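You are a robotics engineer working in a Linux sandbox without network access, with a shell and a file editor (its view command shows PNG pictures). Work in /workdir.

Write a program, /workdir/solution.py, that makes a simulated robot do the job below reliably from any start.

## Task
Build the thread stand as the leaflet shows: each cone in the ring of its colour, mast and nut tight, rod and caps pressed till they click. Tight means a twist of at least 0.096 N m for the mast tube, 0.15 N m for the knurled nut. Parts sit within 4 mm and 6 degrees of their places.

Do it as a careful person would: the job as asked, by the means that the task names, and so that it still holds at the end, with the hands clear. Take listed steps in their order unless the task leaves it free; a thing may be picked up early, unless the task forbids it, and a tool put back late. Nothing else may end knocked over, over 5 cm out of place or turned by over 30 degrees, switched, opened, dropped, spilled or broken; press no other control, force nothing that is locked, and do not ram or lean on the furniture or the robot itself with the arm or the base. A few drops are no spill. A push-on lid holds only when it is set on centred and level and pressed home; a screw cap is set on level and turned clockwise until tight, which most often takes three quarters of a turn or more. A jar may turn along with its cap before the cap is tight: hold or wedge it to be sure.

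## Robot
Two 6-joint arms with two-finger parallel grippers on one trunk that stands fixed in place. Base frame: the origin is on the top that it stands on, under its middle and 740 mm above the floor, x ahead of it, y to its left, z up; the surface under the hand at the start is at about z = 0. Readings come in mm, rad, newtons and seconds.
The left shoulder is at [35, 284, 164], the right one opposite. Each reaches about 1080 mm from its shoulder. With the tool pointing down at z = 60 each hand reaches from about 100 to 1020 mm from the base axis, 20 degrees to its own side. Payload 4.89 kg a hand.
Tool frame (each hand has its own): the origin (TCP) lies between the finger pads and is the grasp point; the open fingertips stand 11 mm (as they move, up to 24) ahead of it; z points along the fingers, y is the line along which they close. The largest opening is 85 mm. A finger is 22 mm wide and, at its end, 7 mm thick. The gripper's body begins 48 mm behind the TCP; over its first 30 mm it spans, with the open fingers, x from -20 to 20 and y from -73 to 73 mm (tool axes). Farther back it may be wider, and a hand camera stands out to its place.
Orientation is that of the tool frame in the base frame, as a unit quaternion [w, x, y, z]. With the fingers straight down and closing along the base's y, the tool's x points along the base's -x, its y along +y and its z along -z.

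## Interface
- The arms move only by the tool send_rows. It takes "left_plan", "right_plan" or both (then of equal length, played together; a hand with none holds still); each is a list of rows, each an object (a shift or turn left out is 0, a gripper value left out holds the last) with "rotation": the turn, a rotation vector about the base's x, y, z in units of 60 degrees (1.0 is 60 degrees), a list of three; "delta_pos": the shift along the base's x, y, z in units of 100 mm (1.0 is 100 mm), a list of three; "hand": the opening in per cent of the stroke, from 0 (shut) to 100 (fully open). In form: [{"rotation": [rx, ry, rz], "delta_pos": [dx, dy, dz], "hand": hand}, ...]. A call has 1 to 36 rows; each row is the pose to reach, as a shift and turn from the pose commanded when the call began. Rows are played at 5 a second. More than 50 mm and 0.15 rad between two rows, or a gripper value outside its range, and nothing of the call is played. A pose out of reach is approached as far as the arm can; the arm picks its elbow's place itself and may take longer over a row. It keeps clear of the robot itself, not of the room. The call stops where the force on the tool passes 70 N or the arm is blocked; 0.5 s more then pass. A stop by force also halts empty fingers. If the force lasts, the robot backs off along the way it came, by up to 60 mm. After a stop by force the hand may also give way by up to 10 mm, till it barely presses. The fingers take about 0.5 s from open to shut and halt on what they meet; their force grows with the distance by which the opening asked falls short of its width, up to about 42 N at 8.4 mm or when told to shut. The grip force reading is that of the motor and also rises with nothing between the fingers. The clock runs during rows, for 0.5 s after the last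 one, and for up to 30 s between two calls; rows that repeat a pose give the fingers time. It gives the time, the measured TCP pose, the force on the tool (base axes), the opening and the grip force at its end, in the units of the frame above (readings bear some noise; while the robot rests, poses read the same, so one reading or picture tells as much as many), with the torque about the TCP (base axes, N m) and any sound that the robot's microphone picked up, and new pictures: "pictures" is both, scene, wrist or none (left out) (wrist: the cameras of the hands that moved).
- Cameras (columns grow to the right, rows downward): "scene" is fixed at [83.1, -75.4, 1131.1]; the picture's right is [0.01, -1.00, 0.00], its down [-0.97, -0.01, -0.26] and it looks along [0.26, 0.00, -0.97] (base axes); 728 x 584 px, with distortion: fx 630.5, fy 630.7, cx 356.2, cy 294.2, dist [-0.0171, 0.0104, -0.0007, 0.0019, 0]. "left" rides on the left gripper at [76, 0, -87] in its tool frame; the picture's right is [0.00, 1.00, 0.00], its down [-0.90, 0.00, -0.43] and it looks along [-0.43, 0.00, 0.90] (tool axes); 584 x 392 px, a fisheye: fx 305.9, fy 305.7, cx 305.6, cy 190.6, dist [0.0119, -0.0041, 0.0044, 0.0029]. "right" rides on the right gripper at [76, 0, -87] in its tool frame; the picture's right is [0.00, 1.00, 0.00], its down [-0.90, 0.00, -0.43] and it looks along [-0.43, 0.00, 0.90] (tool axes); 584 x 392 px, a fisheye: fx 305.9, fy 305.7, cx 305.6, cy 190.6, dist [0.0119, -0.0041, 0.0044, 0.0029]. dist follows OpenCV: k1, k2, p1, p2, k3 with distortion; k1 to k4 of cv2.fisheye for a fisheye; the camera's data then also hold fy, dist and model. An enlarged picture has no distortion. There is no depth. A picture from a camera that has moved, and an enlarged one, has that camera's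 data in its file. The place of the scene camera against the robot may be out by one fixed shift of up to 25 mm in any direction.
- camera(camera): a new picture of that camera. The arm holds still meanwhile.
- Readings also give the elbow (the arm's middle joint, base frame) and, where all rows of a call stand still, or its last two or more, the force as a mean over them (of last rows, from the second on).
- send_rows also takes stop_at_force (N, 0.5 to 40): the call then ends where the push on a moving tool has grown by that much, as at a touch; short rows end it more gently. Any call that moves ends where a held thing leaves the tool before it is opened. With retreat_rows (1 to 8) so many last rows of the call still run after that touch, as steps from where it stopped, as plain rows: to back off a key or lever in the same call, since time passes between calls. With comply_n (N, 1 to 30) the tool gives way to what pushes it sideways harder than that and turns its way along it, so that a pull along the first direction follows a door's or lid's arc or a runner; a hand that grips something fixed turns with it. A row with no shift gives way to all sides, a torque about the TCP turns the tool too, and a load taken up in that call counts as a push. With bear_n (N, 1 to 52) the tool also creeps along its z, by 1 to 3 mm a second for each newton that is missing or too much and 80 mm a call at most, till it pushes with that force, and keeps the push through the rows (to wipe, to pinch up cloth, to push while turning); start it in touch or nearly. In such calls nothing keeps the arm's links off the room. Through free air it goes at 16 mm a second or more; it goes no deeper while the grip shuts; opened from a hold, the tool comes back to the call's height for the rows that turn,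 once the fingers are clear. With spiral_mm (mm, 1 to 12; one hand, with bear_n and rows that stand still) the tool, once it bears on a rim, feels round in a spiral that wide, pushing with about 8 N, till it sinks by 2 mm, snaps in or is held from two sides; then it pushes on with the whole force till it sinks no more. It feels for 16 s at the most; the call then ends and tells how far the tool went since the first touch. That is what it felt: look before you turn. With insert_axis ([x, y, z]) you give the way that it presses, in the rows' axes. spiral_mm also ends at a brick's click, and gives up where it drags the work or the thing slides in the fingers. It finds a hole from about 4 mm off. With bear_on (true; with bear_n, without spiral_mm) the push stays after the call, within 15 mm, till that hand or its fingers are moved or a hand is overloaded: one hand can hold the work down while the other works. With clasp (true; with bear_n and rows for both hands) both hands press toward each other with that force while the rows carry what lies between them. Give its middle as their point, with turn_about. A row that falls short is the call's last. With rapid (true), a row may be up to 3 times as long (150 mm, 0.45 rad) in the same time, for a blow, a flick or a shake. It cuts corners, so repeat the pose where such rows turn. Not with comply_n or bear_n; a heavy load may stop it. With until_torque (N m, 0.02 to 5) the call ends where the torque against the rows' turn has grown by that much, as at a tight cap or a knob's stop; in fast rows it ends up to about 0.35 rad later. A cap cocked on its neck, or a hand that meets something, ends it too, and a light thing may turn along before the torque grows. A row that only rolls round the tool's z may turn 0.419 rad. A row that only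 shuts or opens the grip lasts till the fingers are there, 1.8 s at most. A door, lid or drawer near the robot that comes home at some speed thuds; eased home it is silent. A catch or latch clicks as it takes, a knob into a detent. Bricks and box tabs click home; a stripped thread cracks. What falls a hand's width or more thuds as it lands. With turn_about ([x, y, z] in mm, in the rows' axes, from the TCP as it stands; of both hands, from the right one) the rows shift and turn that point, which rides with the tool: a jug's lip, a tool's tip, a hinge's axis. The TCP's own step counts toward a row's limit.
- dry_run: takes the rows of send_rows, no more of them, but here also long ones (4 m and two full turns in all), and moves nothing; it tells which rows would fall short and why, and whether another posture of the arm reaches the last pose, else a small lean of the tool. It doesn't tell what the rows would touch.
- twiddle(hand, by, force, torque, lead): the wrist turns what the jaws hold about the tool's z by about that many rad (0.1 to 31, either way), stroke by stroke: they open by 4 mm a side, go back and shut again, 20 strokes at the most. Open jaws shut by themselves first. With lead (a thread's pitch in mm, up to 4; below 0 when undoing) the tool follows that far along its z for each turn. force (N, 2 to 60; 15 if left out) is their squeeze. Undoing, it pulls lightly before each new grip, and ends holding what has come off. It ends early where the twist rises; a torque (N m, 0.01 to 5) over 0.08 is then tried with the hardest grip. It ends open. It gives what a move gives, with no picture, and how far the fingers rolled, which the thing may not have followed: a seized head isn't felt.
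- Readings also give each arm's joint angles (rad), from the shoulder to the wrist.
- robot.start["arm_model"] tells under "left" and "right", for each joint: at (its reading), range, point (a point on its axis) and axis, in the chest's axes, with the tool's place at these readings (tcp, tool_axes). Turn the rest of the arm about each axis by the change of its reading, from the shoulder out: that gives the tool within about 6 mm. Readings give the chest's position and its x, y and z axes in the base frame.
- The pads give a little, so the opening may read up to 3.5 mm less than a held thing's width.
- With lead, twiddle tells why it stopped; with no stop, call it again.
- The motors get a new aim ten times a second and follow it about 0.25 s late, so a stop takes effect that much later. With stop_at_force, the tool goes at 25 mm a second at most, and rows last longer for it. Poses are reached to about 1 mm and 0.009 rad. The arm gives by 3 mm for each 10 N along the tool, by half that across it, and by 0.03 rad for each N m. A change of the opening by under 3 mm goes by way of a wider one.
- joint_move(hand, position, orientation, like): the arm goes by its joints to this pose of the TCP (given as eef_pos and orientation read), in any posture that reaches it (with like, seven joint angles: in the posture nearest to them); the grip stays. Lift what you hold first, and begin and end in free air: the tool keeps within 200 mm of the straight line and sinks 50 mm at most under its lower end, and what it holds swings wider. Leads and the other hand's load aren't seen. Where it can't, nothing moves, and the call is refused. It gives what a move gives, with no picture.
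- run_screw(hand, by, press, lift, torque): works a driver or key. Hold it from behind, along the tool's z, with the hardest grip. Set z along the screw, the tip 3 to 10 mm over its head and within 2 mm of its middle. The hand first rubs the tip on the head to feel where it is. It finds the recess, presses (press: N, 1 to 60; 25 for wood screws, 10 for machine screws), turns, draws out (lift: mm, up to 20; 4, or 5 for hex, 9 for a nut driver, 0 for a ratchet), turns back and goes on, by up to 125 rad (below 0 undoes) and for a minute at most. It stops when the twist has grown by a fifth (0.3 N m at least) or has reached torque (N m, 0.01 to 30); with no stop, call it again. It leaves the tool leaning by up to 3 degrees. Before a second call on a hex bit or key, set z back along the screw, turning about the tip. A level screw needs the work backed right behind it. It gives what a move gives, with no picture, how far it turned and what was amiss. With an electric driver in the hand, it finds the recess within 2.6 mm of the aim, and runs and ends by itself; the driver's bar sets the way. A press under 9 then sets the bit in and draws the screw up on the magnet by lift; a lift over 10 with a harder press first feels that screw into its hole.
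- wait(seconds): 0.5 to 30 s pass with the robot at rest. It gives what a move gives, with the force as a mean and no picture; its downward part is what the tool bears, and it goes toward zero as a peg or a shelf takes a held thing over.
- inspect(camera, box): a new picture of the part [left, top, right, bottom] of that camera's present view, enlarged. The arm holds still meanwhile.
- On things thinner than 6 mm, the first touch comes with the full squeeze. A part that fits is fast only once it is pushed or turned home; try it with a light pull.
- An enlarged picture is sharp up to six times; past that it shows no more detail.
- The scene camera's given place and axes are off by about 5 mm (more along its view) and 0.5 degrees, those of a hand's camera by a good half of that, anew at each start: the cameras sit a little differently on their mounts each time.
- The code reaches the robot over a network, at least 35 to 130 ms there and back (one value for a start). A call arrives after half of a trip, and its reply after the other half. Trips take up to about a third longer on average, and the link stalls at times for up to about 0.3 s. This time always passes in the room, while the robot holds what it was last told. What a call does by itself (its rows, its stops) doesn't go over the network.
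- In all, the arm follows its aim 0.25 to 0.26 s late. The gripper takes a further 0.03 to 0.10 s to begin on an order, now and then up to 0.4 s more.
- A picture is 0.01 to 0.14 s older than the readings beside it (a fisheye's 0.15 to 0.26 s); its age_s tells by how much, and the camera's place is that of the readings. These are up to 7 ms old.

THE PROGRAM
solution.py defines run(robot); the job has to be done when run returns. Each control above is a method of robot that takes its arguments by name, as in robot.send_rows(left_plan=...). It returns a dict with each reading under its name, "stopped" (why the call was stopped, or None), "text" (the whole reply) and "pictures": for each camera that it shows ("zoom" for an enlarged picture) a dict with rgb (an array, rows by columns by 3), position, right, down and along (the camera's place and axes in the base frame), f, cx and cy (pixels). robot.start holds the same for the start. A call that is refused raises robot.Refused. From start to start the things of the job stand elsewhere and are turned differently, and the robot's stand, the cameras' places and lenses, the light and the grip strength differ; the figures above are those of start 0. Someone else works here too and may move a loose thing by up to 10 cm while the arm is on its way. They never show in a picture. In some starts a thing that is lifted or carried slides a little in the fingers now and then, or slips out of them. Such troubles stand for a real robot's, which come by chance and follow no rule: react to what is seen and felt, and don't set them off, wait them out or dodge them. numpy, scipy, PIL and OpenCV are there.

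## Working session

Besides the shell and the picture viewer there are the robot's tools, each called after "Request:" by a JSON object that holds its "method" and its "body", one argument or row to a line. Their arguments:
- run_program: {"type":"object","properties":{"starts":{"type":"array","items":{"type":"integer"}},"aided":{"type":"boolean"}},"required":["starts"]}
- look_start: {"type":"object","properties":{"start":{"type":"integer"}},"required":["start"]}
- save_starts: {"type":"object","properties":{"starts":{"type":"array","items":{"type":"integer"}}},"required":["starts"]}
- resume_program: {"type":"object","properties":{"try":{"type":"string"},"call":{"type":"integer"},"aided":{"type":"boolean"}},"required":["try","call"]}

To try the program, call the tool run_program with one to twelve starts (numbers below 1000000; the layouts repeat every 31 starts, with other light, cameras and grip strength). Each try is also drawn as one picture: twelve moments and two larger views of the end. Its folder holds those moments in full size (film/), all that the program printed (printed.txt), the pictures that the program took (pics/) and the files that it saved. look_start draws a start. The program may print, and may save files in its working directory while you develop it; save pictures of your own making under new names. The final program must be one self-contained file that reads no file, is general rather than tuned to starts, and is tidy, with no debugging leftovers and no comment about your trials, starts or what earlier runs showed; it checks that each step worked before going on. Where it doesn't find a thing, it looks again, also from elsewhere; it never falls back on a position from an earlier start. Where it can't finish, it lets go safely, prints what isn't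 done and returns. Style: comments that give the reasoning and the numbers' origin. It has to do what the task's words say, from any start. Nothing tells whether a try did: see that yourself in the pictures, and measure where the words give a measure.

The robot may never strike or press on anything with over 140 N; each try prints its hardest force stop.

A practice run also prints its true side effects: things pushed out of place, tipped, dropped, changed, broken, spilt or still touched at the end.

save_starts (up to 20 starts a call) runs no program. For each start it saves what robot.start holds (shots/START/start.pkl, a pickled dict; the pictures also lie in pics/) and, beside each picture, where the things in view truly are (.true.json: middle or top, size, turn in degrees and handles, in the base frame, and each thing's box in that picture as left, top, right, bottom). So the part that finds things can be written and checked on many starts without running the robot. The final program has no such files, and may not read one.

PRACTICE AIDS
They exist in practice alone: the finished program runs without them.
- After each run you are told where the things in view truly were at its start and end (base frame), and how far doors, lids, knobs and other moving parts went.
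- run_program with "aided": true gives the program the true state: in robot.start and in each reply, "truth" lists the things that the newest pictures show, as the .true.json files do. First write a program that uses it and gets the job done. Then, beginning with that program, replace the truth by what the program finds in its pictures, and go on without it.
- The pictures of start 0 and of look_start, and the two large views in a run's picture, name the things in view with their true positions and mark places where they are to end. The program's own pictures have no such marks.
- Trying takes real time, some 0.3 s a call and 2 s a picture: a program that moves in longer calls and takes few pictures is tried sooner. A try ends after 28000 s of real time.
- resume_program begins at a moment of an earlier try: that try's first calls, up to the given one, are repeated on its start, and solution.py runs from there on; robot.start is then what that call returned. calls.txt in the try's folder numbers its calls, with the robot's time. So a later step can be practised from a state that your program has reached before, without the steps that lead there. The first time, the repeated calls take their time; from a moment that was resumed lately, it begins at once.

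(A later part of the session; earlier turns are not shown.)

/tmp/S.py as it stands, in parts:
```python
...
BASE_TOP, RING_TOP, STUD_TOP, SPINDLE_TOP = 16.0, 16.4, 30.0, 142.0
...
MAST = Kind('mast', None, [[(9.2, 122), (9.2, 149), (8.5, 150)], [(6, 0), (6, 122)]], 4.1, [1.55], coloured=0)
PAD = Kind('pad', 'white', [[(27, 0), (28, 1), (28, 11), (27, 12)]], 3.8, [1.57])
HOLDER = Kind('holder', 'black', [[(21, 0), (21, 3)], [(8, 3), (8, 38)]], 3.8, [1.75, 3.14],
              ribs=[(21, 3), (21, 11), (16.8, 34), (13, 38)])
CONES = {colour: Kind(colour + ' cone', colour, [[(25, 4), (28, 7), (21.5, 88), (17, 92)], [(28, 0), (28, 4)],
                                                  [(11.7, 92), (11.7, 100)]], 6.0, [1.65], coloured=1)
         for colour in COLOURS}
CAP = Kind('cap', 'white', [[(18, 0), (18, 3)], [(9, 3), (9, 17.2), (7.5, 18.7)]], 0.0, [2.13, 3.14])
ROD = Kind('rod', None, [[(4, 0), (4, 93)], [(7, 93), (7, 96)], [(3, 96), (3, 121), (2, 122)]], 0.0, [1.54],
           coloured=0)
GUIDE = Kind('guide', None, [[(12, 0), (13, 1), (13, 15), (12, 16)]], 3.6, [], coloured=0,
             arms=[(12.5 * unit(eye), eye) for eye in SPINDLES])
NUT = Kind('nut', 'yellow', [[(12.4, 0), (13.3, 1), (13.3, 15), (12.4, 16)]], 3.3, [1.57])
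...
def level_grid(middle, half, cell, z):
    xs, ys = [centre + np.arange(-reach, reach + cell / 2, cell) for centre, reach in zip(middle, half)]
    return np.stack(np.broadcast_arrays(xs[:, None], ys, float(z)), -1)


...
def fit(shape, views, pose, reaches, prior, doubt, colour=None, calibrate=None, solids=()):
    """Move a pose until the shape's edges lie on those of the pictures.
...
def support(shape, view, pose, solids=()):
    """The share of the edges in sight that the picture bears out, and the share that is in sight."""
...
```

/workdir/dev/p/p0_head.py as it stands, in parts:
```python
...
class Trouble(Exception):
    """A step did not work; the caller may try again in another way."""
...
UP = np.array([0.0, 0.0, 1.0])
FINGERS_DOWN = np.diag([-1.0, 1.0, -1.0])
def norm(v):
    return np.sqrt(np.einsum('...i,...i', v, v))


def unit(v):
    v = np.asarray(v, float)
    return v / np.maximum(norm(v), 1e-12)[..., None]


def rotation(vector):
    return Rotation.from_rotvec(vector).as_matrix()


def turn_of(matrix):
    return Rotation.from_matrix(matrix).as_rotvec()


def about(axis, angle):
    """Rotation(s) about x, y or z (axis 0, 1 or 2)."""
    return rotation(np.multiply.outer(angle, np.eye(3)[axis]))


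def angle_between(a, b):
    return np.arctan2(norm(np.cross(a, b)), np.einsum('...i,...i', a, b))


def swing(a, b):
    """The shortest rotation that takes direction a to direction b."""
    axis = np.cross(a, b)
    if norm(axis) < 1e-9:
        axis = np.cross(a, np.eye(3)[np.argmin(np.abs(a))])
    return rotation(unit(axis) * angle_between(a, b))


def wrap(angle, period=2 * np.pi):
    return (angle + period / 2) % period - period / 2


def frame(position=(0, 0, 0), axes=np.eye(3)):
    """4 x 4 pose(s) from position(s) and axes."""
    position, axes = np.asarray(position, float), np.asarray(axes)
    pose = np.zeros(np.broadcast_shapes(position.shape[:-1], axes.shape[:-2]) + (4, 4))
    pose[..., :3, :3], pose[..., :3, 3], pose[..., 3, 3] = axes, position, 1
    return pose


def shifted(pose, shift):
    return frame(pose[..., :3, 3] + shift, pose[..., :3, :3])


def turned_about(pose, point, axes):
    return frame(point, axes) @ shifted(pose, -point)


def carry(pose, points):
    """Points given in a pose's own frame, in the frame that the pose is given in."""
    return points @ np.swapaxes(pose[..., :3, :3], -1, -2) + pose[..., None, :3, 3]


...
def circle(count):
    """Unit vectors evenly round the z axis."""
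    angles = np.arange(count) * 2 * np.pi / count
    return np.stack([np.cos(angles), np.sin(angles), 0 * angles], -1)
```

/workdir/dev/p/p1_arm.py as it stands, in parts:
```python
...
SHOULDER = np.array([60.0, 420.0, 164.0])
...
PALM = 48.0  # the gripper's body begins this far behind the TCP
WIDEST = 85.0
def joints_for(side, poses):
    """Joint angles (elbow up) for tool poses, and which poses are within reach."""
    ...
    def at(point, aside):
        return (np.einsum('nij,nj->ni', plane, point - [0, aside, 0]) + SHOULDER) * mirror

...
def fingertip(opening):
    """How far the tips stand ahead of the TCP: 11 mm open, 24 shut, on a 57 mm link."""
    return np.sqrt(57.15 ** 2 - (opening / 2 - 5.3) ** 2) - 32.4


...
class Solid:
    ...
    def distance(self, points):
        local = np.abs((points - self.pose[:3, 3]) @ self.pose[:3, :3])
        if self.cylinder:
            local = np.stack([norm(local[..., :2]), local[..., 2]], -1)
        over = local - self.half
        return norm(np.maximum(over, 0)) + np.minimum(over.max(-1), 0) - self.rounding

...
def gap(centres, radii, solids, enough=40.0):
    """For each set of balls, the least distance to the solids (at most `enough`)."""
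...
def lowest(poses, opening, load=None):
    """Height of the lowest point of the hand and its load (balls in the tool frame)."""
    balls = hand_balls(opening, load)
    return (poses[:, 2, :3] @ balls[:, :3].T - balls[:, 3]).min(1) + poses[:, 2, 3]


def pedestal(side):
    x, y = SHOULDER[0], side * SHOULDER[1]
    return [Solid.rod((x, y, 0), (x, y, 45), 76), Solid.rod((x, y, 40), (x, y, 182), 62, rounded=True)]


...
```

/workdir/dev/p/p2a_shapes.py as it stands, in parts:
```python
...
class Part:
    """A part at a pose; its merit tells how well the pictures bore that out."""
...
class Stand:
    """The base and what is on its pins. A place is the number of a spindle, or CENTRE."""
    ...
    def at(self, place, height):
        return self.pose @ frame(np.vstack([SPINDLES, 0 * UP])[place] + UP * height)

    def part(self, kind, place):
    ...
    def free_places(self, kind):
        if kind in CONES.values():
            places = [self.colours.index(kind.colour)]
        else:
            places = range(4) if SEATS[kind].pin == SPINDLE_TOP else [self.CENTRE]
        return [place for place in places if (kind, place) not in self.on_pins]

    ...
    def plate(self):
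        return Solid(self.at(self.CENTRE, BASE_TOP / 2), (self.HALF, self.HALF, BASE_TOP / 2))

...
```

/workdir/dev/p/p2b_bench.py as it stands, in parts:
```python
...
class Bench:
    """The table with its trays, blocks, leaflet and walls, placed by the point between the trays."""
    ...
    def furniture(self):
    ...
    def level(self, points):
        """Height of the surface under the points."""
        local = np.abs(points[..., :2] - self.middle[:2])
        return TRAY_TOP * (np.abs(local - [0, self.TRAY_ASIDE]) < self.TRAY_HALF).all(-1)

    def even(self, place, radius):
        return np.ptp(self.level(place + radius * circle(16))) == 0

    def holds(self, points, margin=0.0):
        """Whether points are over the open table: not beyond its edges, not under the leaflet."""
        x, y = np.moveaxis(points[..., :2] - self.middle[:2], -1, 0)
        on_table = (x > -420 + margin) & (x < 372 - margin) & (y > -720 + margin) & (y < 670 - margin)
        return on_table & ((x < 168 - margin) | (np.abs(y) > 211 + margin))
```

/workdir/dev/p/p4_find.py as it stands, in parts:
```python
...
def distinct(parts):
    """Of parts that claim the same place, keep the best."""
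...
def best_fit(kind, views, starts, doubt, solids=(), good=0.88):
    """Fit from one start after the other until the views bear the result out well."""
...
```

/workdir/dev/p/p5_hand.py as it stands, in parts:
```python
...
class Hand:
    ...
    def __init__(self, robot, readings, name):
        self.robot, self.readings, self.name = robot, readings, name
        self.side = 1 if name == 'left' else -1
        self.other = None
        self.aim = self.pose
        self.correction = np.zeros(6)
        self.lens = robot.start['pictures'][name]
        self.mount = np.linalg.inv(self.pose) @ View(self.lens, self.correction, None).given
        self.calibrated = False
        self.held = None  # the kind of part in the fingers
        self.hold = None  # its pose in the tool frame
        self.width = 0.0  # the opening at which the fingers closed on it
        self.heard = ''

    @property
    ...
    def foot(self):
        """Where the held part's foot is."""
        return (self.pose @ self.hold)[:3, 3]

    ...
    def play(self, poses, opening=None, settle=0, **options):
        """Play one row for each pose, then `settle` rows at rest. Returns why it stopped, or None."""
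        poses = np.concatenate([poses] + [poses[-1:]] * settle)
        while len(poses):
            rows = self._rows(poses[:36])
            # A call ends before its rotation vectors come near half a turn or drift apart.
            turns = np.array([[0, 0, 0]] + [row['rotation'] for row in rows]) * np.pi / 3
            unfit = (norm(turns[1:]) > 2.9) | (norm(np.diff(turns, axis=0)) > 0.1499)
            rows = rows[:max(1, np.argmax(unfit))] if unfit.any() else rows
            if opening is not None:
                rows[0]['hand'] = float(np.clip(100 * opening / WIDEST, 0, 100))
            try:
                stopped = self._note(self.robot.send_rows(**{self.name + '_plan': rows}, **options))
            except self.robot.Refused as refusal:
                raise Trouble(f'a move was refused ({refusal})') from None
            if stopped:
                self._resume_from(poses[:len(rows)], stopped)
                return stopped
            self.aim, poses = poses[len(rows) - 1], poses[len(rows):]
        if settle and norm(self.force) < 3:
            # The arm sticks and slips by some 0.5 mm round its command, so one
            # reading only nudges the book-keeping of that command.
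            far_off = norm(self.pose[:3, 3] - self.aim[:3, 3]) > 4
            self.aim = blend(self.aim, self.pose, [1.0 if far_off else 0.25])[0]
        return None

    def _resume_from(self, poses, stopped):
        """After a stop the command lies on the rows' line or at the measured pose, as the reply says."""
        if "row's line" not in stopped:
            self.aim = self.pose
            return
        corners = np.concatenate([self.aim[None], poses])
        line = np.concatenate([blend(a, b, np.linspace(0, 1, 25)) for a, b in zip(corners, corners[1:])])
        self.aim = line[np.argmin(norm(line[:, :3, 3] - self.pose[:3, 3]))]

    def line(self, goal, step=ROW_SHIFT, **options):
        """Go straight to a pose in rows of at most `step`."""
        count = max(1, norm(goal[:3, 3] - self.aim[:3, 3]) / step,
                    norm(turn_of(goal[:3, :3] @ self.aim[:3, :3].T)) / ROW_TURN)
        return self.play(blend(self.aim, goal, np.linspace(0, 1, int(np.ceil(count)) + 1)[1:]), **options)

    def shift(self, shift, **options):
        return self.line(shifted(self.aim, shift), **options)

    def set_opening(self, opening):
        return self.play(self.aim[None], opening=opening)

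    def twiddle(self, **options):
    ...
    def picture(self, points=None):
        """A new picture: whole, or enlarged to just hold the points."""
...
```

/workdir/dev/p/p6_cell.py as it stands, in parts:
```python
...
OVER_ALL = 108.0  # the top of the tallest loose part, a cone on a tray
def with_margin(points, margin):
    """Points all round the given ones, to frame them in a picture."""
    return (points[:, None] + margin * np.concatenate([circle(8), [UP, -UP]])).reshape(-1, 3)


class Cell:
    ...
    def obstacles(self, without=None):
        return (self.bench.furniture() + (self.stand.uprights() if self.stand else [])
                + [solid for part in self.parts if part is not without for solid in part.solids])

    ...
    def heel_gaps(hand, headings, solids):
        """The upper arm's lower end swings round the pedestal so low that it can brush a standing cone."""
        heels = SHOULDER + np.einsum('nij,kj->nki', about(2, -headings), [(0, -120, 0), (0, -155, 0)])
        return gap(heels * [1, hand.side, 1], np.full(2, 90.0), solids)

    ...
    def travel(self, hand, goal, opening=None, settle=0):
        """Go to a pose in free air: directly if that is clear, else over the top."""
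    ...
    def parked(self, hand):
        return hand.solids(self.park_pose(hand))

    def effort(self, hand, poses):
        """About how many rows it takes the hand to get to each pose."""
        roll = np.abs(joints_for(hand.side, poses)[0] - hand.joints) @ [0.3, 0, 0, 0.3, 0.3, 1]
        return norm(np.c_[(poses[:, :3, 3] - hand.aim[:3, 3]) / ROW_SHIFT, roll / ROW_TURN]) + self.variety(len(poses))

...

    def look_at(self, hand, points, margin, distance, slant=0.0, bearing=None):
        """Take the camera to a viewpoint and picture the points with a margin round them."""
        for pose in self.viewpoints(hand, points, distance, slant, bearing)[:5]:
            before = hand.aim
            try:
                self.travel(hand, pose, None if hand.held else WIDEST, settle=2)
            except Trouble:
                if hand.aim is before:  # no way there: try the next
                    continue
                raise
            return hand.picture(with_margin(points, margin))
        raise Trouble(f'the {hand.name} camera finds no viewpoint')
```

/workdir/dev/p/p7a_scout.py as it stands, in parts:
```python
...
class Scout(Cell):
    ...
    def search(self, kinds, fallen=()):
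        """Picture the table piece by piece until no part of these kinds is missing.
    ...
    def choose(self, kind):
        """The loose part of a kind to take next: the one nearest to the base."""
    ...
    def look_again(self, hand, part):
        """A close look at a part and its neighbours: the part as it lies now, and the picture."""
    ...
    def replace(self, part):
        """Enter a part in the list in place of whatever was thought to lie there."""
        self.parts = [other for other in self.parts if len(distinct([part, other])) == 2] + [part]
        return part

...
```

```bash
cd /workdir && cat > dev/p/p7b_handler.py <<'EOF'
# ------------------------------------------------------ picking up and setting down

# The part's width between the fingers, and how low on the part they reach. The
# first grip leaves the part free to go on its pin; a second one, round the
# foot, serves to turn a part that has fallen on its head.
Grip = namedtuple('Grip', 'width lowest')
GRIPS = {MAST: [Grip(18.3, 125)], PAD: [Grip(55.3, 1.8)], HOLDER: [Grip(39, 15), Grip(41, -6)],
         **{cone: [Grip(46.5, 60)] for cone in CONES.values()}, CAP: [Grip(17.5, 5), Grip(35.5, -9)],
         ROD: [Grip(5.7, 99)], GUIDE: [Grip(26, 3)], NUT: [Grip(26.2, 2.5)]}
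LET_GO = 12.0  # how far the fingers open to let go

Grasp = namedtuple('Grasp', 'cost hand pose approach width opening direct')
Seating = namedtuple('Seating', 'cost place hover')
Resting = namedtuple('Resting', 'cost pose')


def tool_on(grip, yaws, lean=0.0, depth=11.0):
    """Tool poses in the part's frame, leaning off its axis (camera upward if positive).

    The axis crosses the fingers, 11 mm to either side, at `depth` behind their tips.
    """
    axes = about(2, yaws) @ about(1, lean) @ FINGERS_DOWN
    height = grip.lowest + depth * abs(np.cos(lean)) + 11 * abs(np.sin(lean))
    return frame(UP * height - axes[..., 2] * (fingertip(grip.width) - depth), axes)


def release_height(kind, tools):
    """The spindle's tip must not reach the palm, so pads and holders slide down the last bit by themselves."""
    return np.maximum(tools[..., 2, 3], SPINDLE_TOP - PALM + 5 if kind in (PAD, HOLDER) else -np.inf)


class Handler(Scout):
    """Plans grasps from which a part can be put in place, and carries them out."""

    def least_room(self, hand, stages, opening, solids):
        """For each of several ways, given as poses stage by stage, the room at its narrowest stage."""
        least = np.full(len(stages[0]), np.inf)
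        for poses in stages:
            open_ = least > 0
            if open_.any():
                least[open_] = np.minimum(least[open_], self.room(hand, poses[open_], opening, solids))
        return least

    def strain(self, hand, poses):
        """Cost of poses with the arm stretched, where it is less exact, or with the wrist far rolled."""
        joints = joints_for(hand.side, poses)[0]
        return 40 * np.maximum(0.9 - joints[:, 2], 0) + 8 * np.maximum(np.abs(joints[:, 5]) - 1.2, 0)

    def plan_seating(self, hand, kind, hold, width, places, solids):
        """The best place and turn of the hand for putting a part, held so, on its pin; or None."""
        count = 4 if kind is GUIDE else 24
        spun = frame(axes=about(2, np.arange(count) * 2 * np.pi / count)) @ np.linalg.inv(hold)
        home = np.concatenate([self.stand.at(place, SEATS[kind].home) @ spun for place in places])
        above = shifted(home, UP * (self.stand.top() + 20 - SEATS[kind].home))
        home[:, 2, 3] = release_height(kind, home)
        # Hovering 45 mm aside, the camera sees the pin past the part.
        hover = shifted(above, -45 * unit((home[:, :3, 0] + home[:, :3, 2]) * [1, 1, 0]))
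        room = self.least_room(hand, [home, (2 * home + above) / 3, above, hover], width + LET_GO, solids)
        cost = 0.5 * self.effort(hand, hover) + self.strain(hand, home) + 2 * np.maximum(12 - room, 0)
        cost = np.where(room > 1.5, cost, np.inf)
        best = np.argmin(cost)
        return Seating(cost[best], places[best // count], hover[best]) if room[best] > 1.5 else None

    def free_spots(self, part):
        """Level places with room all round, near a part and easy to reach."""
        cells = level_grid(self.bench.middle[:2], (300, 510), 30, 0).reshape(-1, 3)
        cells[:, 2] = self.bench.level(cells)
        solids = self.obstacles(without=part) + [self.stand.plate()]
        room = gap(cells[:, None] + 8 * UP, np.array([part.kind.sprawl]), solids, 80.0)
        from_arms = norm(np.abs(cells[:, :2]) - SHOULDER[:2])
        cost = norm(cells - part.middle) / 12 + np.abs(from_arms - 400) / 6 - room
        usable = self.bench.holds(cells, part.kind.sprawl + 30) & (room > 20) & (from_arms > 280)
        return cells[[i for i in np.argsort(cost) if usable[i] and self.bench.even(cells[i], part.kind.radius + 10)][:40:4]]

    def plan_resting(self, hand, kind, hold, width, spots, solids):
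        """The best pose for setting a part, held so, down on one of the spots, as nearly upright as can be."""
        upright = np.linalg.inv(hold)
        lean = angle_between(upright[:3, 2], -UP)
        for tilt in np.unique(np.maximum(lean - np.array([1.15, 0.9, 0.6]), 0)):
            tool = frame(axes=rotation(tilt * unit(np.cross(upright[:3, 2], -UP)))) @ upright
            points = carry(tool @ hold, kind.points)
            bottom = min(points[:, 2].min(), lowest(tool[None], width)[0] - 1)
            if points[:, 2].min() - bottom > 13 or not len(spots):
                continue
            spun = frame(axes=about(2, np.arange(16) * np.pi / 8)) @ shifted(tool, -np.r_[points.mean(0)[:2], bottom])
            poses = np.concatenate([shifted(spun, spot) for spot in spots])
            room = self.least_room(hand, [poses, shifted(poses, -60 * poses[:, :3, 2]), shifted(poses, 70 * UP),
                                          shifted(poses, 140 * UP)], width + LET_GO, solids)
            cost = 0.5 * self.effort(hand, poses) + 0.1 * np.arange(len(poses)) + np.maximum(25 - room, 0)
            if room[np.argmin(cost)] > 5:
                return Resting(60 * tilt, poses[np.argmin(cost)])
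        return None

    def plan_grasp(self, part, hands, places):
        """The best grasp of a loose part, or None. It is direct if it serves for one of the places."""
        kind, best = part.kind, None
        count = 4 if kind is GUIDE else 16 if kind is HOLDER else 24
        yaws = np.arange(count) * 2 * np.pi / count
        on_one_rib = 8 * (kind is HOLDER) * (np.arange(count) % 2 == 0)
        spots, surfaces = self.free_spots(part), self.surfaces()
        solids = {hand: self.obstacles(without=part) + self.parked(hand.other) for hand in hands}
        leans = [0.0] if kind is GUIDE else np.arange(-3, 10) * np.pi / 12
        options = sorted((35 * abs(lean) + 20 * number + (11 - depth) + 2.5 * (9 - play), number, lean, depth, play)
                         for number in range(len(GRIPS[kind])) for lean in leans for play in (9, 4)
                         for depth in ((11, 5) if lean else (11,)) if number or lean < 1.6)
        sequels = {}
        for (fixed_cost, number, lean, depth, play), hand in itertools.product(options, hands):
            if best and fixed_cost > best.cost:
                break
            grip = GRIPS[kind][number]
            opening = grip.width + 2 * play + 2
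            poses = part.pose @ tool_on(grip, yaws, lean, depth)
            steep = poses[:, 2, 2] < -0.55
            if not steep.any():
                continue
            poses = poses[steep]
            # The approach begins above all loose parts; the part leaves straight upward.
            back = np.maximum((OVER_ALL + 12 - lowest(poses, opening)) / -poses[:, 2, 2], 60)[:, None] * -poses[:, :3, 2]
            stages = [poses] + [shifted(poses, shift) for shift in (0.15 * back, 0.35 * back, 0.6 * back, back, 45 * UP)]
            room = self.least_room(hand, stages, opening, solids[hand])
            ground = np.minimum(self.room(hand, poses, grip.width, surfaces),
                                self.room(hand, poses, min(opening + 5, WIDEST), surfaces))
            cost = (fixed_cost + on_one_rib[steep] + 0.4 * self.effort(hand, stages[4]) + self.strain(hand, poses)
                    + 2 * np.maximum(12 - room, 0) + 8 * np.maximum(0.5 - ground, 0) + 30 * np.abs(poses[:, 2, 1]))
            cost = np.where((room > 2.5) & (ground > -1.5), cost, np.inf)
            i = np.argmin(cost)
            if cost[i] == np.inf or (best and cost[i] > best.cost):
                continue
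            key = hand, number, lean
            if key not in sequels:
                hold = np.linalg.inv(poses[i]) @ part.pose
                # The nut is turned by the wrist, so it has to be held squarely.
                fit_for_pin = places and not number and lean > -0.6 and not (kind is NUT and lean)
                if fit_for_pin and self.plan_seating(hand, kind, hold, grip.width, places, solids[hand] + surfaces):
                    sequels[key] = 0.0, True
                else:
                    resting = kind not in (MAST, ROD) and self.plan_resting(hand, kind, hold, grip.width, spots, solids[hand])
                    sequels[key] = 50 * bool(places) + resting.cost if resting else np.inf, False
            extra, direct = sequels[key]
            if cost[i] + extra < (best.cost if best else np.inf):
                best = Grasp(cost[i] + extra, hand, poses[i], stages[4][i], grip.width, opening, direct)
        return best

    def close_on(self, hand, part, pose, width):
        """Go in gently from the approach pose and shut the fingers."""
        if hand.line(pose, step=5, stop_at_force=8):
            if norm(hand.pose[:3, 3] - pose[:3, 3]) > 3:
                raise Trouble(f'the fingers met something on their way to the {part.kind.name}')
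            hand.shift(3 * UP)  # they touched the ground, and their tips advance as they shut
        hand.set_opening(0)
        if abs(hand.opening - width) > min(5.0, width / 2):
            shut_at = hand.opening
            hand.set_opening(min(max(width, shut_at) + LET_GO, WIDEST))
            raise Trouble(f'the fingers shut at {shut_at:.0f} mm, not on the {part.kind.name}')
        hand.held, hand.width, hand.hold = part.kind, hand.opening, np.linalg.inv(hand.pose) @ part.pose

    def take(self, hand, part, places):
        """Look at a part twice, grip it and lift it; returns whether the grip serves for one of the places."""
        self.use(hand)
        part, view = self.look_again(hand, part)
        for second_look in (True, False):
            grasp = self.plan_grasp(part, [hand], places)
            if grasp is None:
                raise Trouble(f'the {hand.name} hand cannot get at the {part.kind.name}')
            self.travel(hand, grasp.approach, grasp.opening, settle=2 * second_look)
            if second_look:
                part = self.pin_down(part, [view, hand.picture(with_margin(part.points, 15))])
        self.close_on(hand, part, grasp.pose, grasp.width)
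        self.parts.remove(part)
        if hand.shift(45 * UP, step=15):
            raise Trouble(f'the {part.kind.name} does not come up')
        return grasp.direct

    def let_go(self, hand):
        """Open the fingers and draw them back along their own length."""
        hand.held = None
        hand.set_opening(min(hand.width + LET_GO, WIDEST))
        hand.shift(-50 * hand.aim[:3, 2], step=25)

    def set_down(self, hand):
        kind = hand.held
        self.measure_hold(hand)
        spots = self.free_spots(Part(kind, hand.pose @ hand.hold))
        resting = self.plan_resting(hand, kind, hand.hold, hand.width, spots, self.obstacles() + self.parked(hand.other))
        if resting is None:
            raise Trouble(f'there is no room to set the {kind.name} down')
        self.travel(hand, shifted(resting.pose, (OVER_ALL + 10) * UP))
        if hand.line(shifted(resting.pose, -UP), step=5, stop_at_force=5) and hand.pose[2, 3] > resting.pose[2, 3] + 5:
            raise Trouble(f'the {kind.name} met something on its way down')
        part = Part(kind, hand.pose @ hand.hold, 0.7)
        self.let_go(hand)
        self.parts.append(part)

    def set_aside(self, part):
        """Move a part to a free spot; False if no hand can get at it."""
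        grasp = self.plan_grasp(part, self.hands, [])
        if grasp:
            self.take(grasp.hand, part, [])
            self.set_down(grasp.hand)
        return bool(grasp)

    def fetch(self, kind):
        """Return a hand that holds a part of the kind ready for its pin, setting it down in between if need be."""
        places = self.stand.free_places(kind)
        for _ in range(5):
            part = self.choose(kind)
            grasp = self.plan_grasp(part, self.hands, places)
            if grasp is None:
                neighbours = sorted(self.parts, key=lambda other: other.distance(part.points))[1:4]
                if not any(self.set_aside(other) for other in neighbours if other.distance(part.points) < 90):
                    self.parts.remove(part)  # to be found afresh, in case it was seen wrongly
                    raise Trouble(f'no hand can get at the {kind.name}')
            elif self.take(grasp.hand, part, places):
                return grasp.hand
            else:
                self.set_down(grasp.hand)
        raise Trouble(f'the {kind.name} does not come to lie so that it can be fitted')


EOF
cat > dev/p/p8_builder.py <<'EOF'
# ------------------------------------------------------------------- the assembly

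# Pitch, the most turns it can take, and the twist to ask for. The task wants 0.096
# and 0.15 N m; the mast gets more than the nut, whose twist it has to bear.
Thread = namedtuple('Thread', 'pitch turns twist')
THREADS = {MAST: Thread(1.25, 6, 0.22), NUT: Thread(1.0, 10, 0.19)}


class Builder(Handler):
    """Puts the parts on the stand, one after the other."""

    def __init__(self, robot):
        super().__init__(robot)
        self.under_way = None  # (hand, kind, place) of a part that may be on its pin but is not yet checked
        self.fast = False  # whether that part has clicked or come tight
        self.done = 0

    def line_up(self, hand):
        """Measure part and pin from close by. Returns the place, the pin's top, and the tool pose that sets the foot on it."""
        kind = hand.held
        for _ in range(4):
            seating = self.plan_seating(hand, kind, hand.hold, hand.width, self.stand.free_places(kind),
                                        self.surfaces() + self.obstacles() + self.parked(hand.other))
            if seating is None:
                raise Trouble(f'the {kind.name} cannot be fitted as it is held')
            self.travel(hand, seating.hover, settle=2)
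            self.measure_hold(hand)
            top = self.stand.at(seating.place, SEATS[kind].pin)[:3, 3]
            view = hand.picture(with_margin(np.vstack([*carry(self.stand.pose, RINGS), top]), 12))
            if not self.measure_stand(hand, view):
                self.find_stand(hand)
                continue
            held = (hand.aim @ hand.hold)[:3, :3]
            turn = swing(held[:, 2], UP)
            if kind is GUIDE:
                askew = turn_of(self.stand.pose[:3, :3] @ (turn @ held).T)[2]
                turn = about(2, wrap(askew, GUIDE.period)) @ turn
            if norm(turn_of(turn)) < 0.1:
                top, tool = self.measure_pin(hand, seating.place), frame(axes=turn) @ hand.aim
                return seating.place, top, shifted(tool, top - (tool @ hand.hold)[:3, 3])
        raise Trouble(f'the {kind.name} and its pin do not come into line')

    def measure_pin(self, hand, place):
        """The top of the pin for the held part, from an enlarged picture of that end if it shows."""
        kind = hand.held
        top = self.stand.at(place, SEATS[kind].pin)
        if kind is MAST or kind in CONES.values():  # the stud is level with the rings; a cone's mouth is wide
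            return top[:3, 3]
        shape = {ROD: MAST, GUIDE: ROD, NUT: ROD}.get(kind, SPINDLE_TIP)
        prior = top if shape is SPINDLE_TIP else self.stand.at(place, SEATS[shape].home)
        view = hand.picture(with_margin(top[None, :3, 3] - 8 * UP, 22))
        screens = self.screens(hand)
        pose = fit(shape, [view], prior, (2.5, 1.5, 1, 0.6), prior, (1, 1, 0.4, 0.005, 0.005, 0.01), solids=screens)
        return (pose @ np.linalg.inv(prior) @ top if support(shape, view, pose, screens)[0] > 0.6 else top)[:3, 3]

    def peck(self, hand, top, tool, tries):
        """Feel for the pin with light touches; a sideways rub would push or tip the loose base.

        The hole catches within about 1.1 mm. Each miss makes the places round it less likely.
        """
        seat = SEATS[hand.held]
        offsets = level_grid((0, 0), (4, 4), 0.25, 0).reshape(-1, 3)
        belief = (1 + (norm(offsets) / 1.5) ** 2) ** -2

        def catches(misses):
            return np.exp(-(norm(misses[..., :2]) / 1.1) ** 4)

        for _ in range(tries):
            offset = offsets[np.argmax(catches(offsets[:, None] - offsets) @ belief)]
            hand.line(shifted(tool, offset + 5 * UP), step=20, settle=1)
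            hand.line(shifted(tool, offset - min(seat.pin - seat.touch + 3, 11) * UP), step=3, stop_at_force=4)
            if top[2] - hand.foot[2] > min(5, (seat.pin - seat.touch) / 2):
                return True
            belief *= 1 - 0.85 * catches(offsets - (hand.foot - top))
            hand.shift(5 * UP)
        return False

    def feed(self, hand):
        """Get the held part started on its pin."""
        kind = hand.held
        for tries in (4, 10, 16):
            place, top, tool = self.line_up(hand)
            above = shifted(tool, UP * (hand.aim[2, 3] - tool[2, 3]))
            hand.line(above, step=25)
            self.under_way, self.fast, hand.heard = (hand, kind, place), False, ''
            self.stand.on_pins.append((kind, place))
            if self.peck(hand, top, tool, tries):
                return
            hand.line(above, step=25)
            self.forget()
        raise Trouble(f'the {kind.name} does not go on its pin')

    def forget(self):
        self.stand.on_pins.remove(self.under_way[1:])
        self.under_way = None

    def lower(self, hand):
        """Take the part down its pin until it meets its seat, or as far as the hand can go."""
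        kind = hand.held
        goal = shifted(hand.aim, UP * (self.stand.pose[2, 3] + SEATS[kind].touch - (hand.aim @ hand.hold)[2, 3]))
        goal[2, 3] = release_height(kind, goal)
        for force in (5, 8, 12):
            touched = hand.line(goal if kind in (PAD, HOLDER) else shifted(goal, -6 * UP), step=4, stop_at_force=force)
            if hand.pose[2, 3] < goal[2, 3] + 3.5:
                break
        else:
            raise Trouble(f'the {kind.name} sticks {hand.pose[2, 3] - goal[2, 3]:.0f} mm short of its seat')
        if kind in (PAD, HOLDER):
            touched = self.measure_stand(hand, hand.picture())
        if not touched:
            raise Trouble(f'the {kind.name} went down beside its pin')

    def press(self, hand):
        """Push until the click, at about 2 N for each mm; if none is heard, see whether a light pull is resisted."""
        for push in (6, 4, 4, 4):
            if 'snap' in hand.heard or 'click' in hand.heard or hand.force[2] > 28:
                break
            hand.shift(-push * UP, step=2)
        hand.line(shifted(hand.aim, UP * max(hand.force[2], 0) / 2.2))
        if 'snap' in hand.heard or 'click' in hand.heard:
            return True
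        hand.shift(3 * UP, step=1.5, settle=3)
        resisted = hand.force[2] < -3
        hand.shift(-3 * UP, step=1.5)
        return resisted

    def screw(self, hand):
        """Turn the held part until it is tight; False if it is not held squarely enough, or never comes tight."""
        kind, hold = hand.held, hand.hold
        if hold[2, 2] > -np.cos(0.06) or abs(carry(hold, UP * GRIPS[kind][0].lowest)[0, 0]) > 3.5:
            return False
        thread, hand.held = THREADS[kind], None
        for _ in range(thread.turns // 2):
            reply = hand.twiddle(by=4 * np.pi, force=25, torque=thread.twist, lead=thread.pitch)
            if 'torque asked' in (reply['stopped'] or ''):
                return True
        return False

    def secure(self, hand):
        """Bring the held part, which is on its pin, home, and let go of it."""
        kind = hand.held
        self.lower(hand)
        self.fast = self.screw(hand) if kind in THREADS else self.press(hand) if kind in (CAP, ROD) else True
        self.let_go(hand)

    def inspect_seat(self, hand, kind, place):
        """The part as it sits on its pin, from a picture; None if it is not there."""
        for _ in range(2):
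            view = self.look_at(hand, self.stand.part(kind, place).points, 15, 240, 0.4,
                                also=carry(self.stand.pose, RINGS).reshape(-1, 3))
            if self.measure_stand(hand, view):
                break
            self.find_stand(hand)
        seat = SEATS[kind]
        spins = sorted(np.arange(-5, 6) * 0.14, key=abs) if kind is GUIDE else [0.0]
        starts = [self.stand.at(place, height) @ frame(axes=about(2, spin))
                  for height in np.arange(seat.home, seat.pin, 6)[:12] for spin in spins]
        found = best_fit(kind, [view], starts, (0.5, 0.5, 3, 0.02, 0.02, 0.1), self.obstacles(), good=0.75)
        return found if found.merit > 0.5 else None

    def grip_on_pin(self, hand, part):
        grip = GRIPS[part.kind][0]
        count = 4 if part.kind is GUIDE else 16
        upright = turned_about(part.pose, carry(part.pose, UP * grip.lowest)[0], swing(part.pose[:3, 2], UP))
        poses = upright @ tool_on(grip, np.arange(count) * 2 * np.pi / count)
        room = self.least_room(hand, [poses, shifted(poses, 60 * UP)], grip.width + 16, self.obstacles())
        pose = poses[np.argmin(self.effort(hand, poses) + self.strain(hand, poses) + 5 * np.maximum(8 - room, 0))]
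        self.travel(hand, shifted(pose, 60 * UP), grip.width + 16)
        self.close_on(hand, part, pose, grip.width)

    def add(self, kind):
        """One attempt at a step, from wherever the last one left off."""
        if self.under_way is None:
            hand = next((hand for hand in self.hands if hand.held), None)
            if hand and (hand.held is not kind or (self.setbacks % 2 == 0 and kind not in (MAST, ROD))):
                self.set_down(hand)
            if not (hand and hand.held):
                self.make_room(kind)
                hand = self.fetch(kind)
            self.feed(hand)
            self.secure(hand)
        hand, _, place = self.under_way
        for again in (True, False):
            part = self.inspect_seat(hand, kind, place)
            if part is None:
                self.lost_at = self.stand.at(place, 0)[:3, 3]
                self.forget()
                raise Trouble(f'the {kind.name} is not on its pin')
            # A pad or holder that hangs on its spindle is taken home by the cone.
            too_high = part.pose[2, 3] - self.stand.at(place, SEATS[kind].home)[2, 3]
            if kind in (PAD, HOLDER) or (too_high < 3 and (self.fast or kind is GUIDE or kind in CONES.values())):
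                return
            if again:
                self.grip_on_pin(hand, part)
                self.secure(hand)
        raise Trouble(f'the {kind.name} is not home')

    def in_the_way(self, part):
        """Whether a loose part lies over the rings, or stands where an arm's heel has to pass."""
        on_base = (np.abs(carry(np.linalg.inv(self.stand.pose), part.points)[:, :2]) < 80).all(1).any()
        return on_base or any(self.heel_gaps(hand, np.arange(-1.1, 1.2, 0.05), part.solids).min() < 0 for hand in self.hands)

    def make_room(self, kind):
        """Set aside what is in the way; after some setbacks, try without."""
        for _ in range(4 * (self.setbacks < 4)):
            if not any(self.set_aside(part) for part in list(self.parts) if part.kind is not kind and self.in_the_way(part)):
                break

    def recover(self):
        """After a setback, bring the hands up into free air."""
        for hand in self.hands:
            if hand.slipped_at is not None:
                self.lost_at, hand.slipped_at = hand.slipped_at, None
                hand.set_opening(min(hand.width + LET_GO, WIDEST))
            if self.under_way and hand.held:
                rise = self.stand.top() + 20 - hand.foot[2]
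                if hand.shift(rise * UP, step=5, stop_at_force=7):  # it is fast on its pin
                    self.let_go(hand)
                else:
                    self.forget()
            rise = OVER_ALL + 10 - lowest(hand.aim[None], hand.opening, hand.load)[0]
            if rise > 0:
                hand.shift(rise * (UP if hand.held else hand.aim[:3, 2] / min(hand.aim[2, 2], -0.6)), step=20)

    def persist(self, step, *arguments):
        for self.setbacks in range(9):
            try:
                if self.setbacks:
                    self.recover()
                return step(*arguments)
            except Trouble as trouble:
                print(f'setback: {trouble}')
        raise Trouble('nine attempts failed')

    def build(self):
        self.persist(self.get_bearings)
        self.search(set(ORDER))
        for kind in ORDER:
            self.persist(self.add, kind)
            self.under_way, self.done = None, self.done + 1
            print(f'{kind.name} is in place')

    def withdraw(self):
        """Put down what is still held and fold the arms away."""
        self.setbacks = 0
        for step in (lambda hand: self.recover(), lambda hand: hand.held and self.set_down(hand), self.park):
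            for hand in self.hands:
                try:
                    step(hand)
                except Trouble as trouble:
                    print(f'on withdrawing: {trouble}')


def run(robot):
    builder = Builder(robot)
    try:
        builder.build()
        print('The thread stand is built.')
    except Trouble as trouble:
        print(f'Stopped: {trouble}. Not done: ' + ', '.join(kind.name for kind in ORDER[builder.done:]))
    if builder.stand:
        builder.withdraw()
EOF
python3 - <<'EOF'
p='/workdir/dev/p/p6_cell.py'; s=open(p).read()
s=s.replace('''slant=0.0, bearing=None):
        """Take the camera to a viewpoint and picture the points with a margin round them."""''','''slant=0.0, bearing=None, also=()):
        """Take the camera to a viewpoint for the points, and picture them and those in `also`, with a margin."""''')
s=s.replace("with_margin(points, margin))\n        raise","with_margin(np.vstack([points, *also]), margin))\n        raise")
open(p,'w').write(s)
p='/workdir/dev/p/p8_builder.py'; s=open(p).read()
s=s.replace(""" 15, 240, 0.4,
                                also=carry(self.stand.pose, RINGS).reshape(-1, 3))""",""" 15, 240, 0.4, also=carry(self.stand.pose, RINGS))""")
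open(p,'w').write(s)
p='/workdir/dev/p/p5_hand.py'; s=open(p).read()
s=s.replace("""        self.heard = ''
""","""        self.slipped_at = None
        self.heard = ''
""",1)
s=s.replace("""            if stopped:
                self._resume_from(poses[:len(rows)], stopped)
                return stopped
            self.aim, poses = poses[len(rows) - 1], poses[len(rows):]
""","""            self.aim = self._stopped_at(poses[:len(rows)], stopped) if stopped else poses[len(rows) - 1]
            if self.held and self.opening < self.width / 2:
                name, self.held, self.slipped_at = self.held.name, None, self.pose[:3, 3]
                raise Trouble(f'the {name} slipped out of the fingers')
            if stopped:
                return stopped
            poses = poses[len(rows):]
""")
s=s.replace("def _resume_from(","def _stopped_at(").replace("""            self.aim = self.pose
            return
        corners""","""            return self.pose
        corners""").replace("        self.aim = line[np.argmin","        return line[np.argmin")
open(p,'w').write(s)
EOF
cat > dev/plan_test.py <<'EOF'
# whole flow on the kinematic stand-in, perception replaced by the truth
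import sys,time,json,traceback,io,contextlib; sys.path.insert(0,'/workdir/dev')
from ds import *
from fake import Fake
S=build()
def world(st,T,rng):
    b=T[0]; yc=min((-170,-120,-70,-20,30,80,130,180),key=lambda y:abs(y-YC[st])); bench=S.Bench((317 if st in (7,28,29) else 367,yc))
    stand=S.Stand(S.frame(b['centre'][:2]+[0],S.about(2,np.radians(b['yaw'])))); stand.colours=S.COLOURS
    parts=[S.Part(k,k.resting(bench.block(k.name))) for k in (S.MAST,S.ROD)]; cones=list(S.CONES.values())
    for t in T[1:]:
        k=cones.pop() if t['name']=='thread cone' else {'felt pad':S.PAD,'cone holder':S.HOLDER,'spool cap':S.CAP,'thread guide':S.GUIDE}.get(t['name'])
        if k is None: continue
        c=np.array(t['centre'],float); tilt=np.radians(t['tilt']); hd=np.radians(t['yaw'])
        if 0<tilt<1: d=-(bench.level(c+25*S.circle(16))@S.circle(16)); hd=np.arctan2(d[1],d[0])
        A=S.about(2,hd)@S.about(1,1.65 if tilt>1 else tilt); parts.append(S.Part(k,S.frame(c-A@k.middle,A)))
    for k in dict.fromkeys(S.ORDER):
        while sum(p.kind is k for p in parts)<S.ORDER.count(k):
            side=1 if k in (S.PAD,S.NUT,*S.CONES.values()) else -1
            c=np.array([rng.uniform(80,650),yc+side*rng.uniform(0,540),0]); c[2]=bench.level(c); p=S.Part(k,k.resting(c))
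            if bench.holds(c,40) and min(s.distance(p.points).min() for s in bench.furniture()+S.pedestal(1)+S.pedestal(-1)+[stand.plate()]+[s for q in parts for s in q.solids])>18 and (k.height<50 or S.norm(abs(c[:2])-(60,420))>250): parts.append(p)
    return bench,stand,parts
YC=[-72,-171,136,130,-169,80,30,-20,29,-70,-176,131,31,30,130,130,131,129,30,-71,-172,-171,-170,32,-71,-73,-70,-175,184,28,30]
class B(S.Builder):
    def find_stand(s,hand):
        s.look_at(hand,s.W[1].pose[:3,3]+110*S.circle(16)+20*S.UP,130,500); s.stand=s.W[1]
    def take_in(s,view,kinds=None,fallen=()):
        shown=[p for p in s.W[2] if (kinds is None or p.kind in kinds) and S.support(p.kind,view,p.pose,s.bench.furniture())[1]>.7]
        s.parts=S.distinct(shown+s.parts); return shown
    def pin_down(s,part,views):
        assert S.support(part.kind,views[1],part.pose)[1]>.6,'second view'
        return part
    def measure_hold(s,hand): pass
    def measure_stand(s,hand,view):
        v=S.support(S.BASE,view,s.stand.pose,s.screens(hand))[1]
        if v<.1: print('base hidden',round(v,2),S.ORDER[s.done].name)
        return True
    def measure_pin(s,hand,place): return s.stand.at(place,S.SEATS[hand.held].pin)[:3,3]
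    def close_on(s,hand,part,pose,width):
        hand.robot.block=width; super().close_on(hand,part,pose,width); s.W[2].remove(part)
        lean=np.degrees(np.arccos(min(1,-hand.hold[2,2])))
        if lean>5 or (hand.side>0)!=(part.kind in (S.PAD,S.NUT,*S.CONES.values())): print(part.kind.name,hand.name[0],part.middle.round()[:2],round(lean))
    def set_down(s,hand): super().set_down(hand); s.W[2].append(s.parts[-1]); print('-> aside',s.parts[-1].middle.round())
    def lower(s,hand):
        try: super().lower(hand)
        except S.Trouble: hand.shift(6*S.UP)
    def press(s,hand): return True
    def screw(s,hand): return hand.hold[2,2]<-.99
    def inspect_seat(s,hand,kind,place):
        s.measure_stand(hand,s.look_at(hand,s.stand.part(kind,place).points,15,240,.4)); return s.stand.part(kind,place)
class F(Fake):
    block=0
    def send_rows(s,**k):
        super().send_rows(**k)
        for h in ('left','right'):
            if s.st[h+'_grip_width']==0: s.st[h+'_grip_width']=s.block
        return dict(s.st,stopped=None)
if __name__=='__main__':
  for st in [int(a) for a in sys.argv[1:]]:
    r=F(S,st); b=B(r); b.W=world(st,r.start['truth'],np.random.default_rng(st)); t0=time.time()
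    S.find_bench=lambda v:b.W[0]; S.fit_base=lambda v,p,*a,**k:(p,1); S.ring_colours=lambda *a:S.COLOURS
    o=io.StringIO()
    with contextlib.redirect_stdout(o):
        try: b.build(); b.withdraw()
        except S.Trouble as e: print('FAILED',e)
    print(st,'done',b.done,'sim',round(r.t),'cpu',round(time.time()-t0),'; '.join(l for l in o.getvalue().splitlines() if 'in place' not in l)[:900],flush=True)
EOF
export OMP_NUM_THREADS=1 OPENBLAS_NUM_THREADS=1; python3 dev/plan_test.py 0 4
```

```text
0 done 20 sim 713 cpu 40 pad r [374.  84.] 0; pad l [176. 349.] 30; holder r [ 156. -302.] 30; purple cone l [134. 179.] 75; -> aside [156.  80.  53.]; cap l [223. -51.] 0; cap r [ 443. -216.] 15
4 done 20 sim 731 cpu 40 teal cone l [141. 272.] 15; -> aside [277. 220.  57.]; pad r [534. 104.] 0; pad l [500. 336.] 15; holder l [ 199. -137.] 0; holder r [ 139. -525.] 30; red cone r [423.  27.] 0; nut l [632. 332.] 15; -> aside [457. 340.   6.]; setback: no free way for the left hand
```

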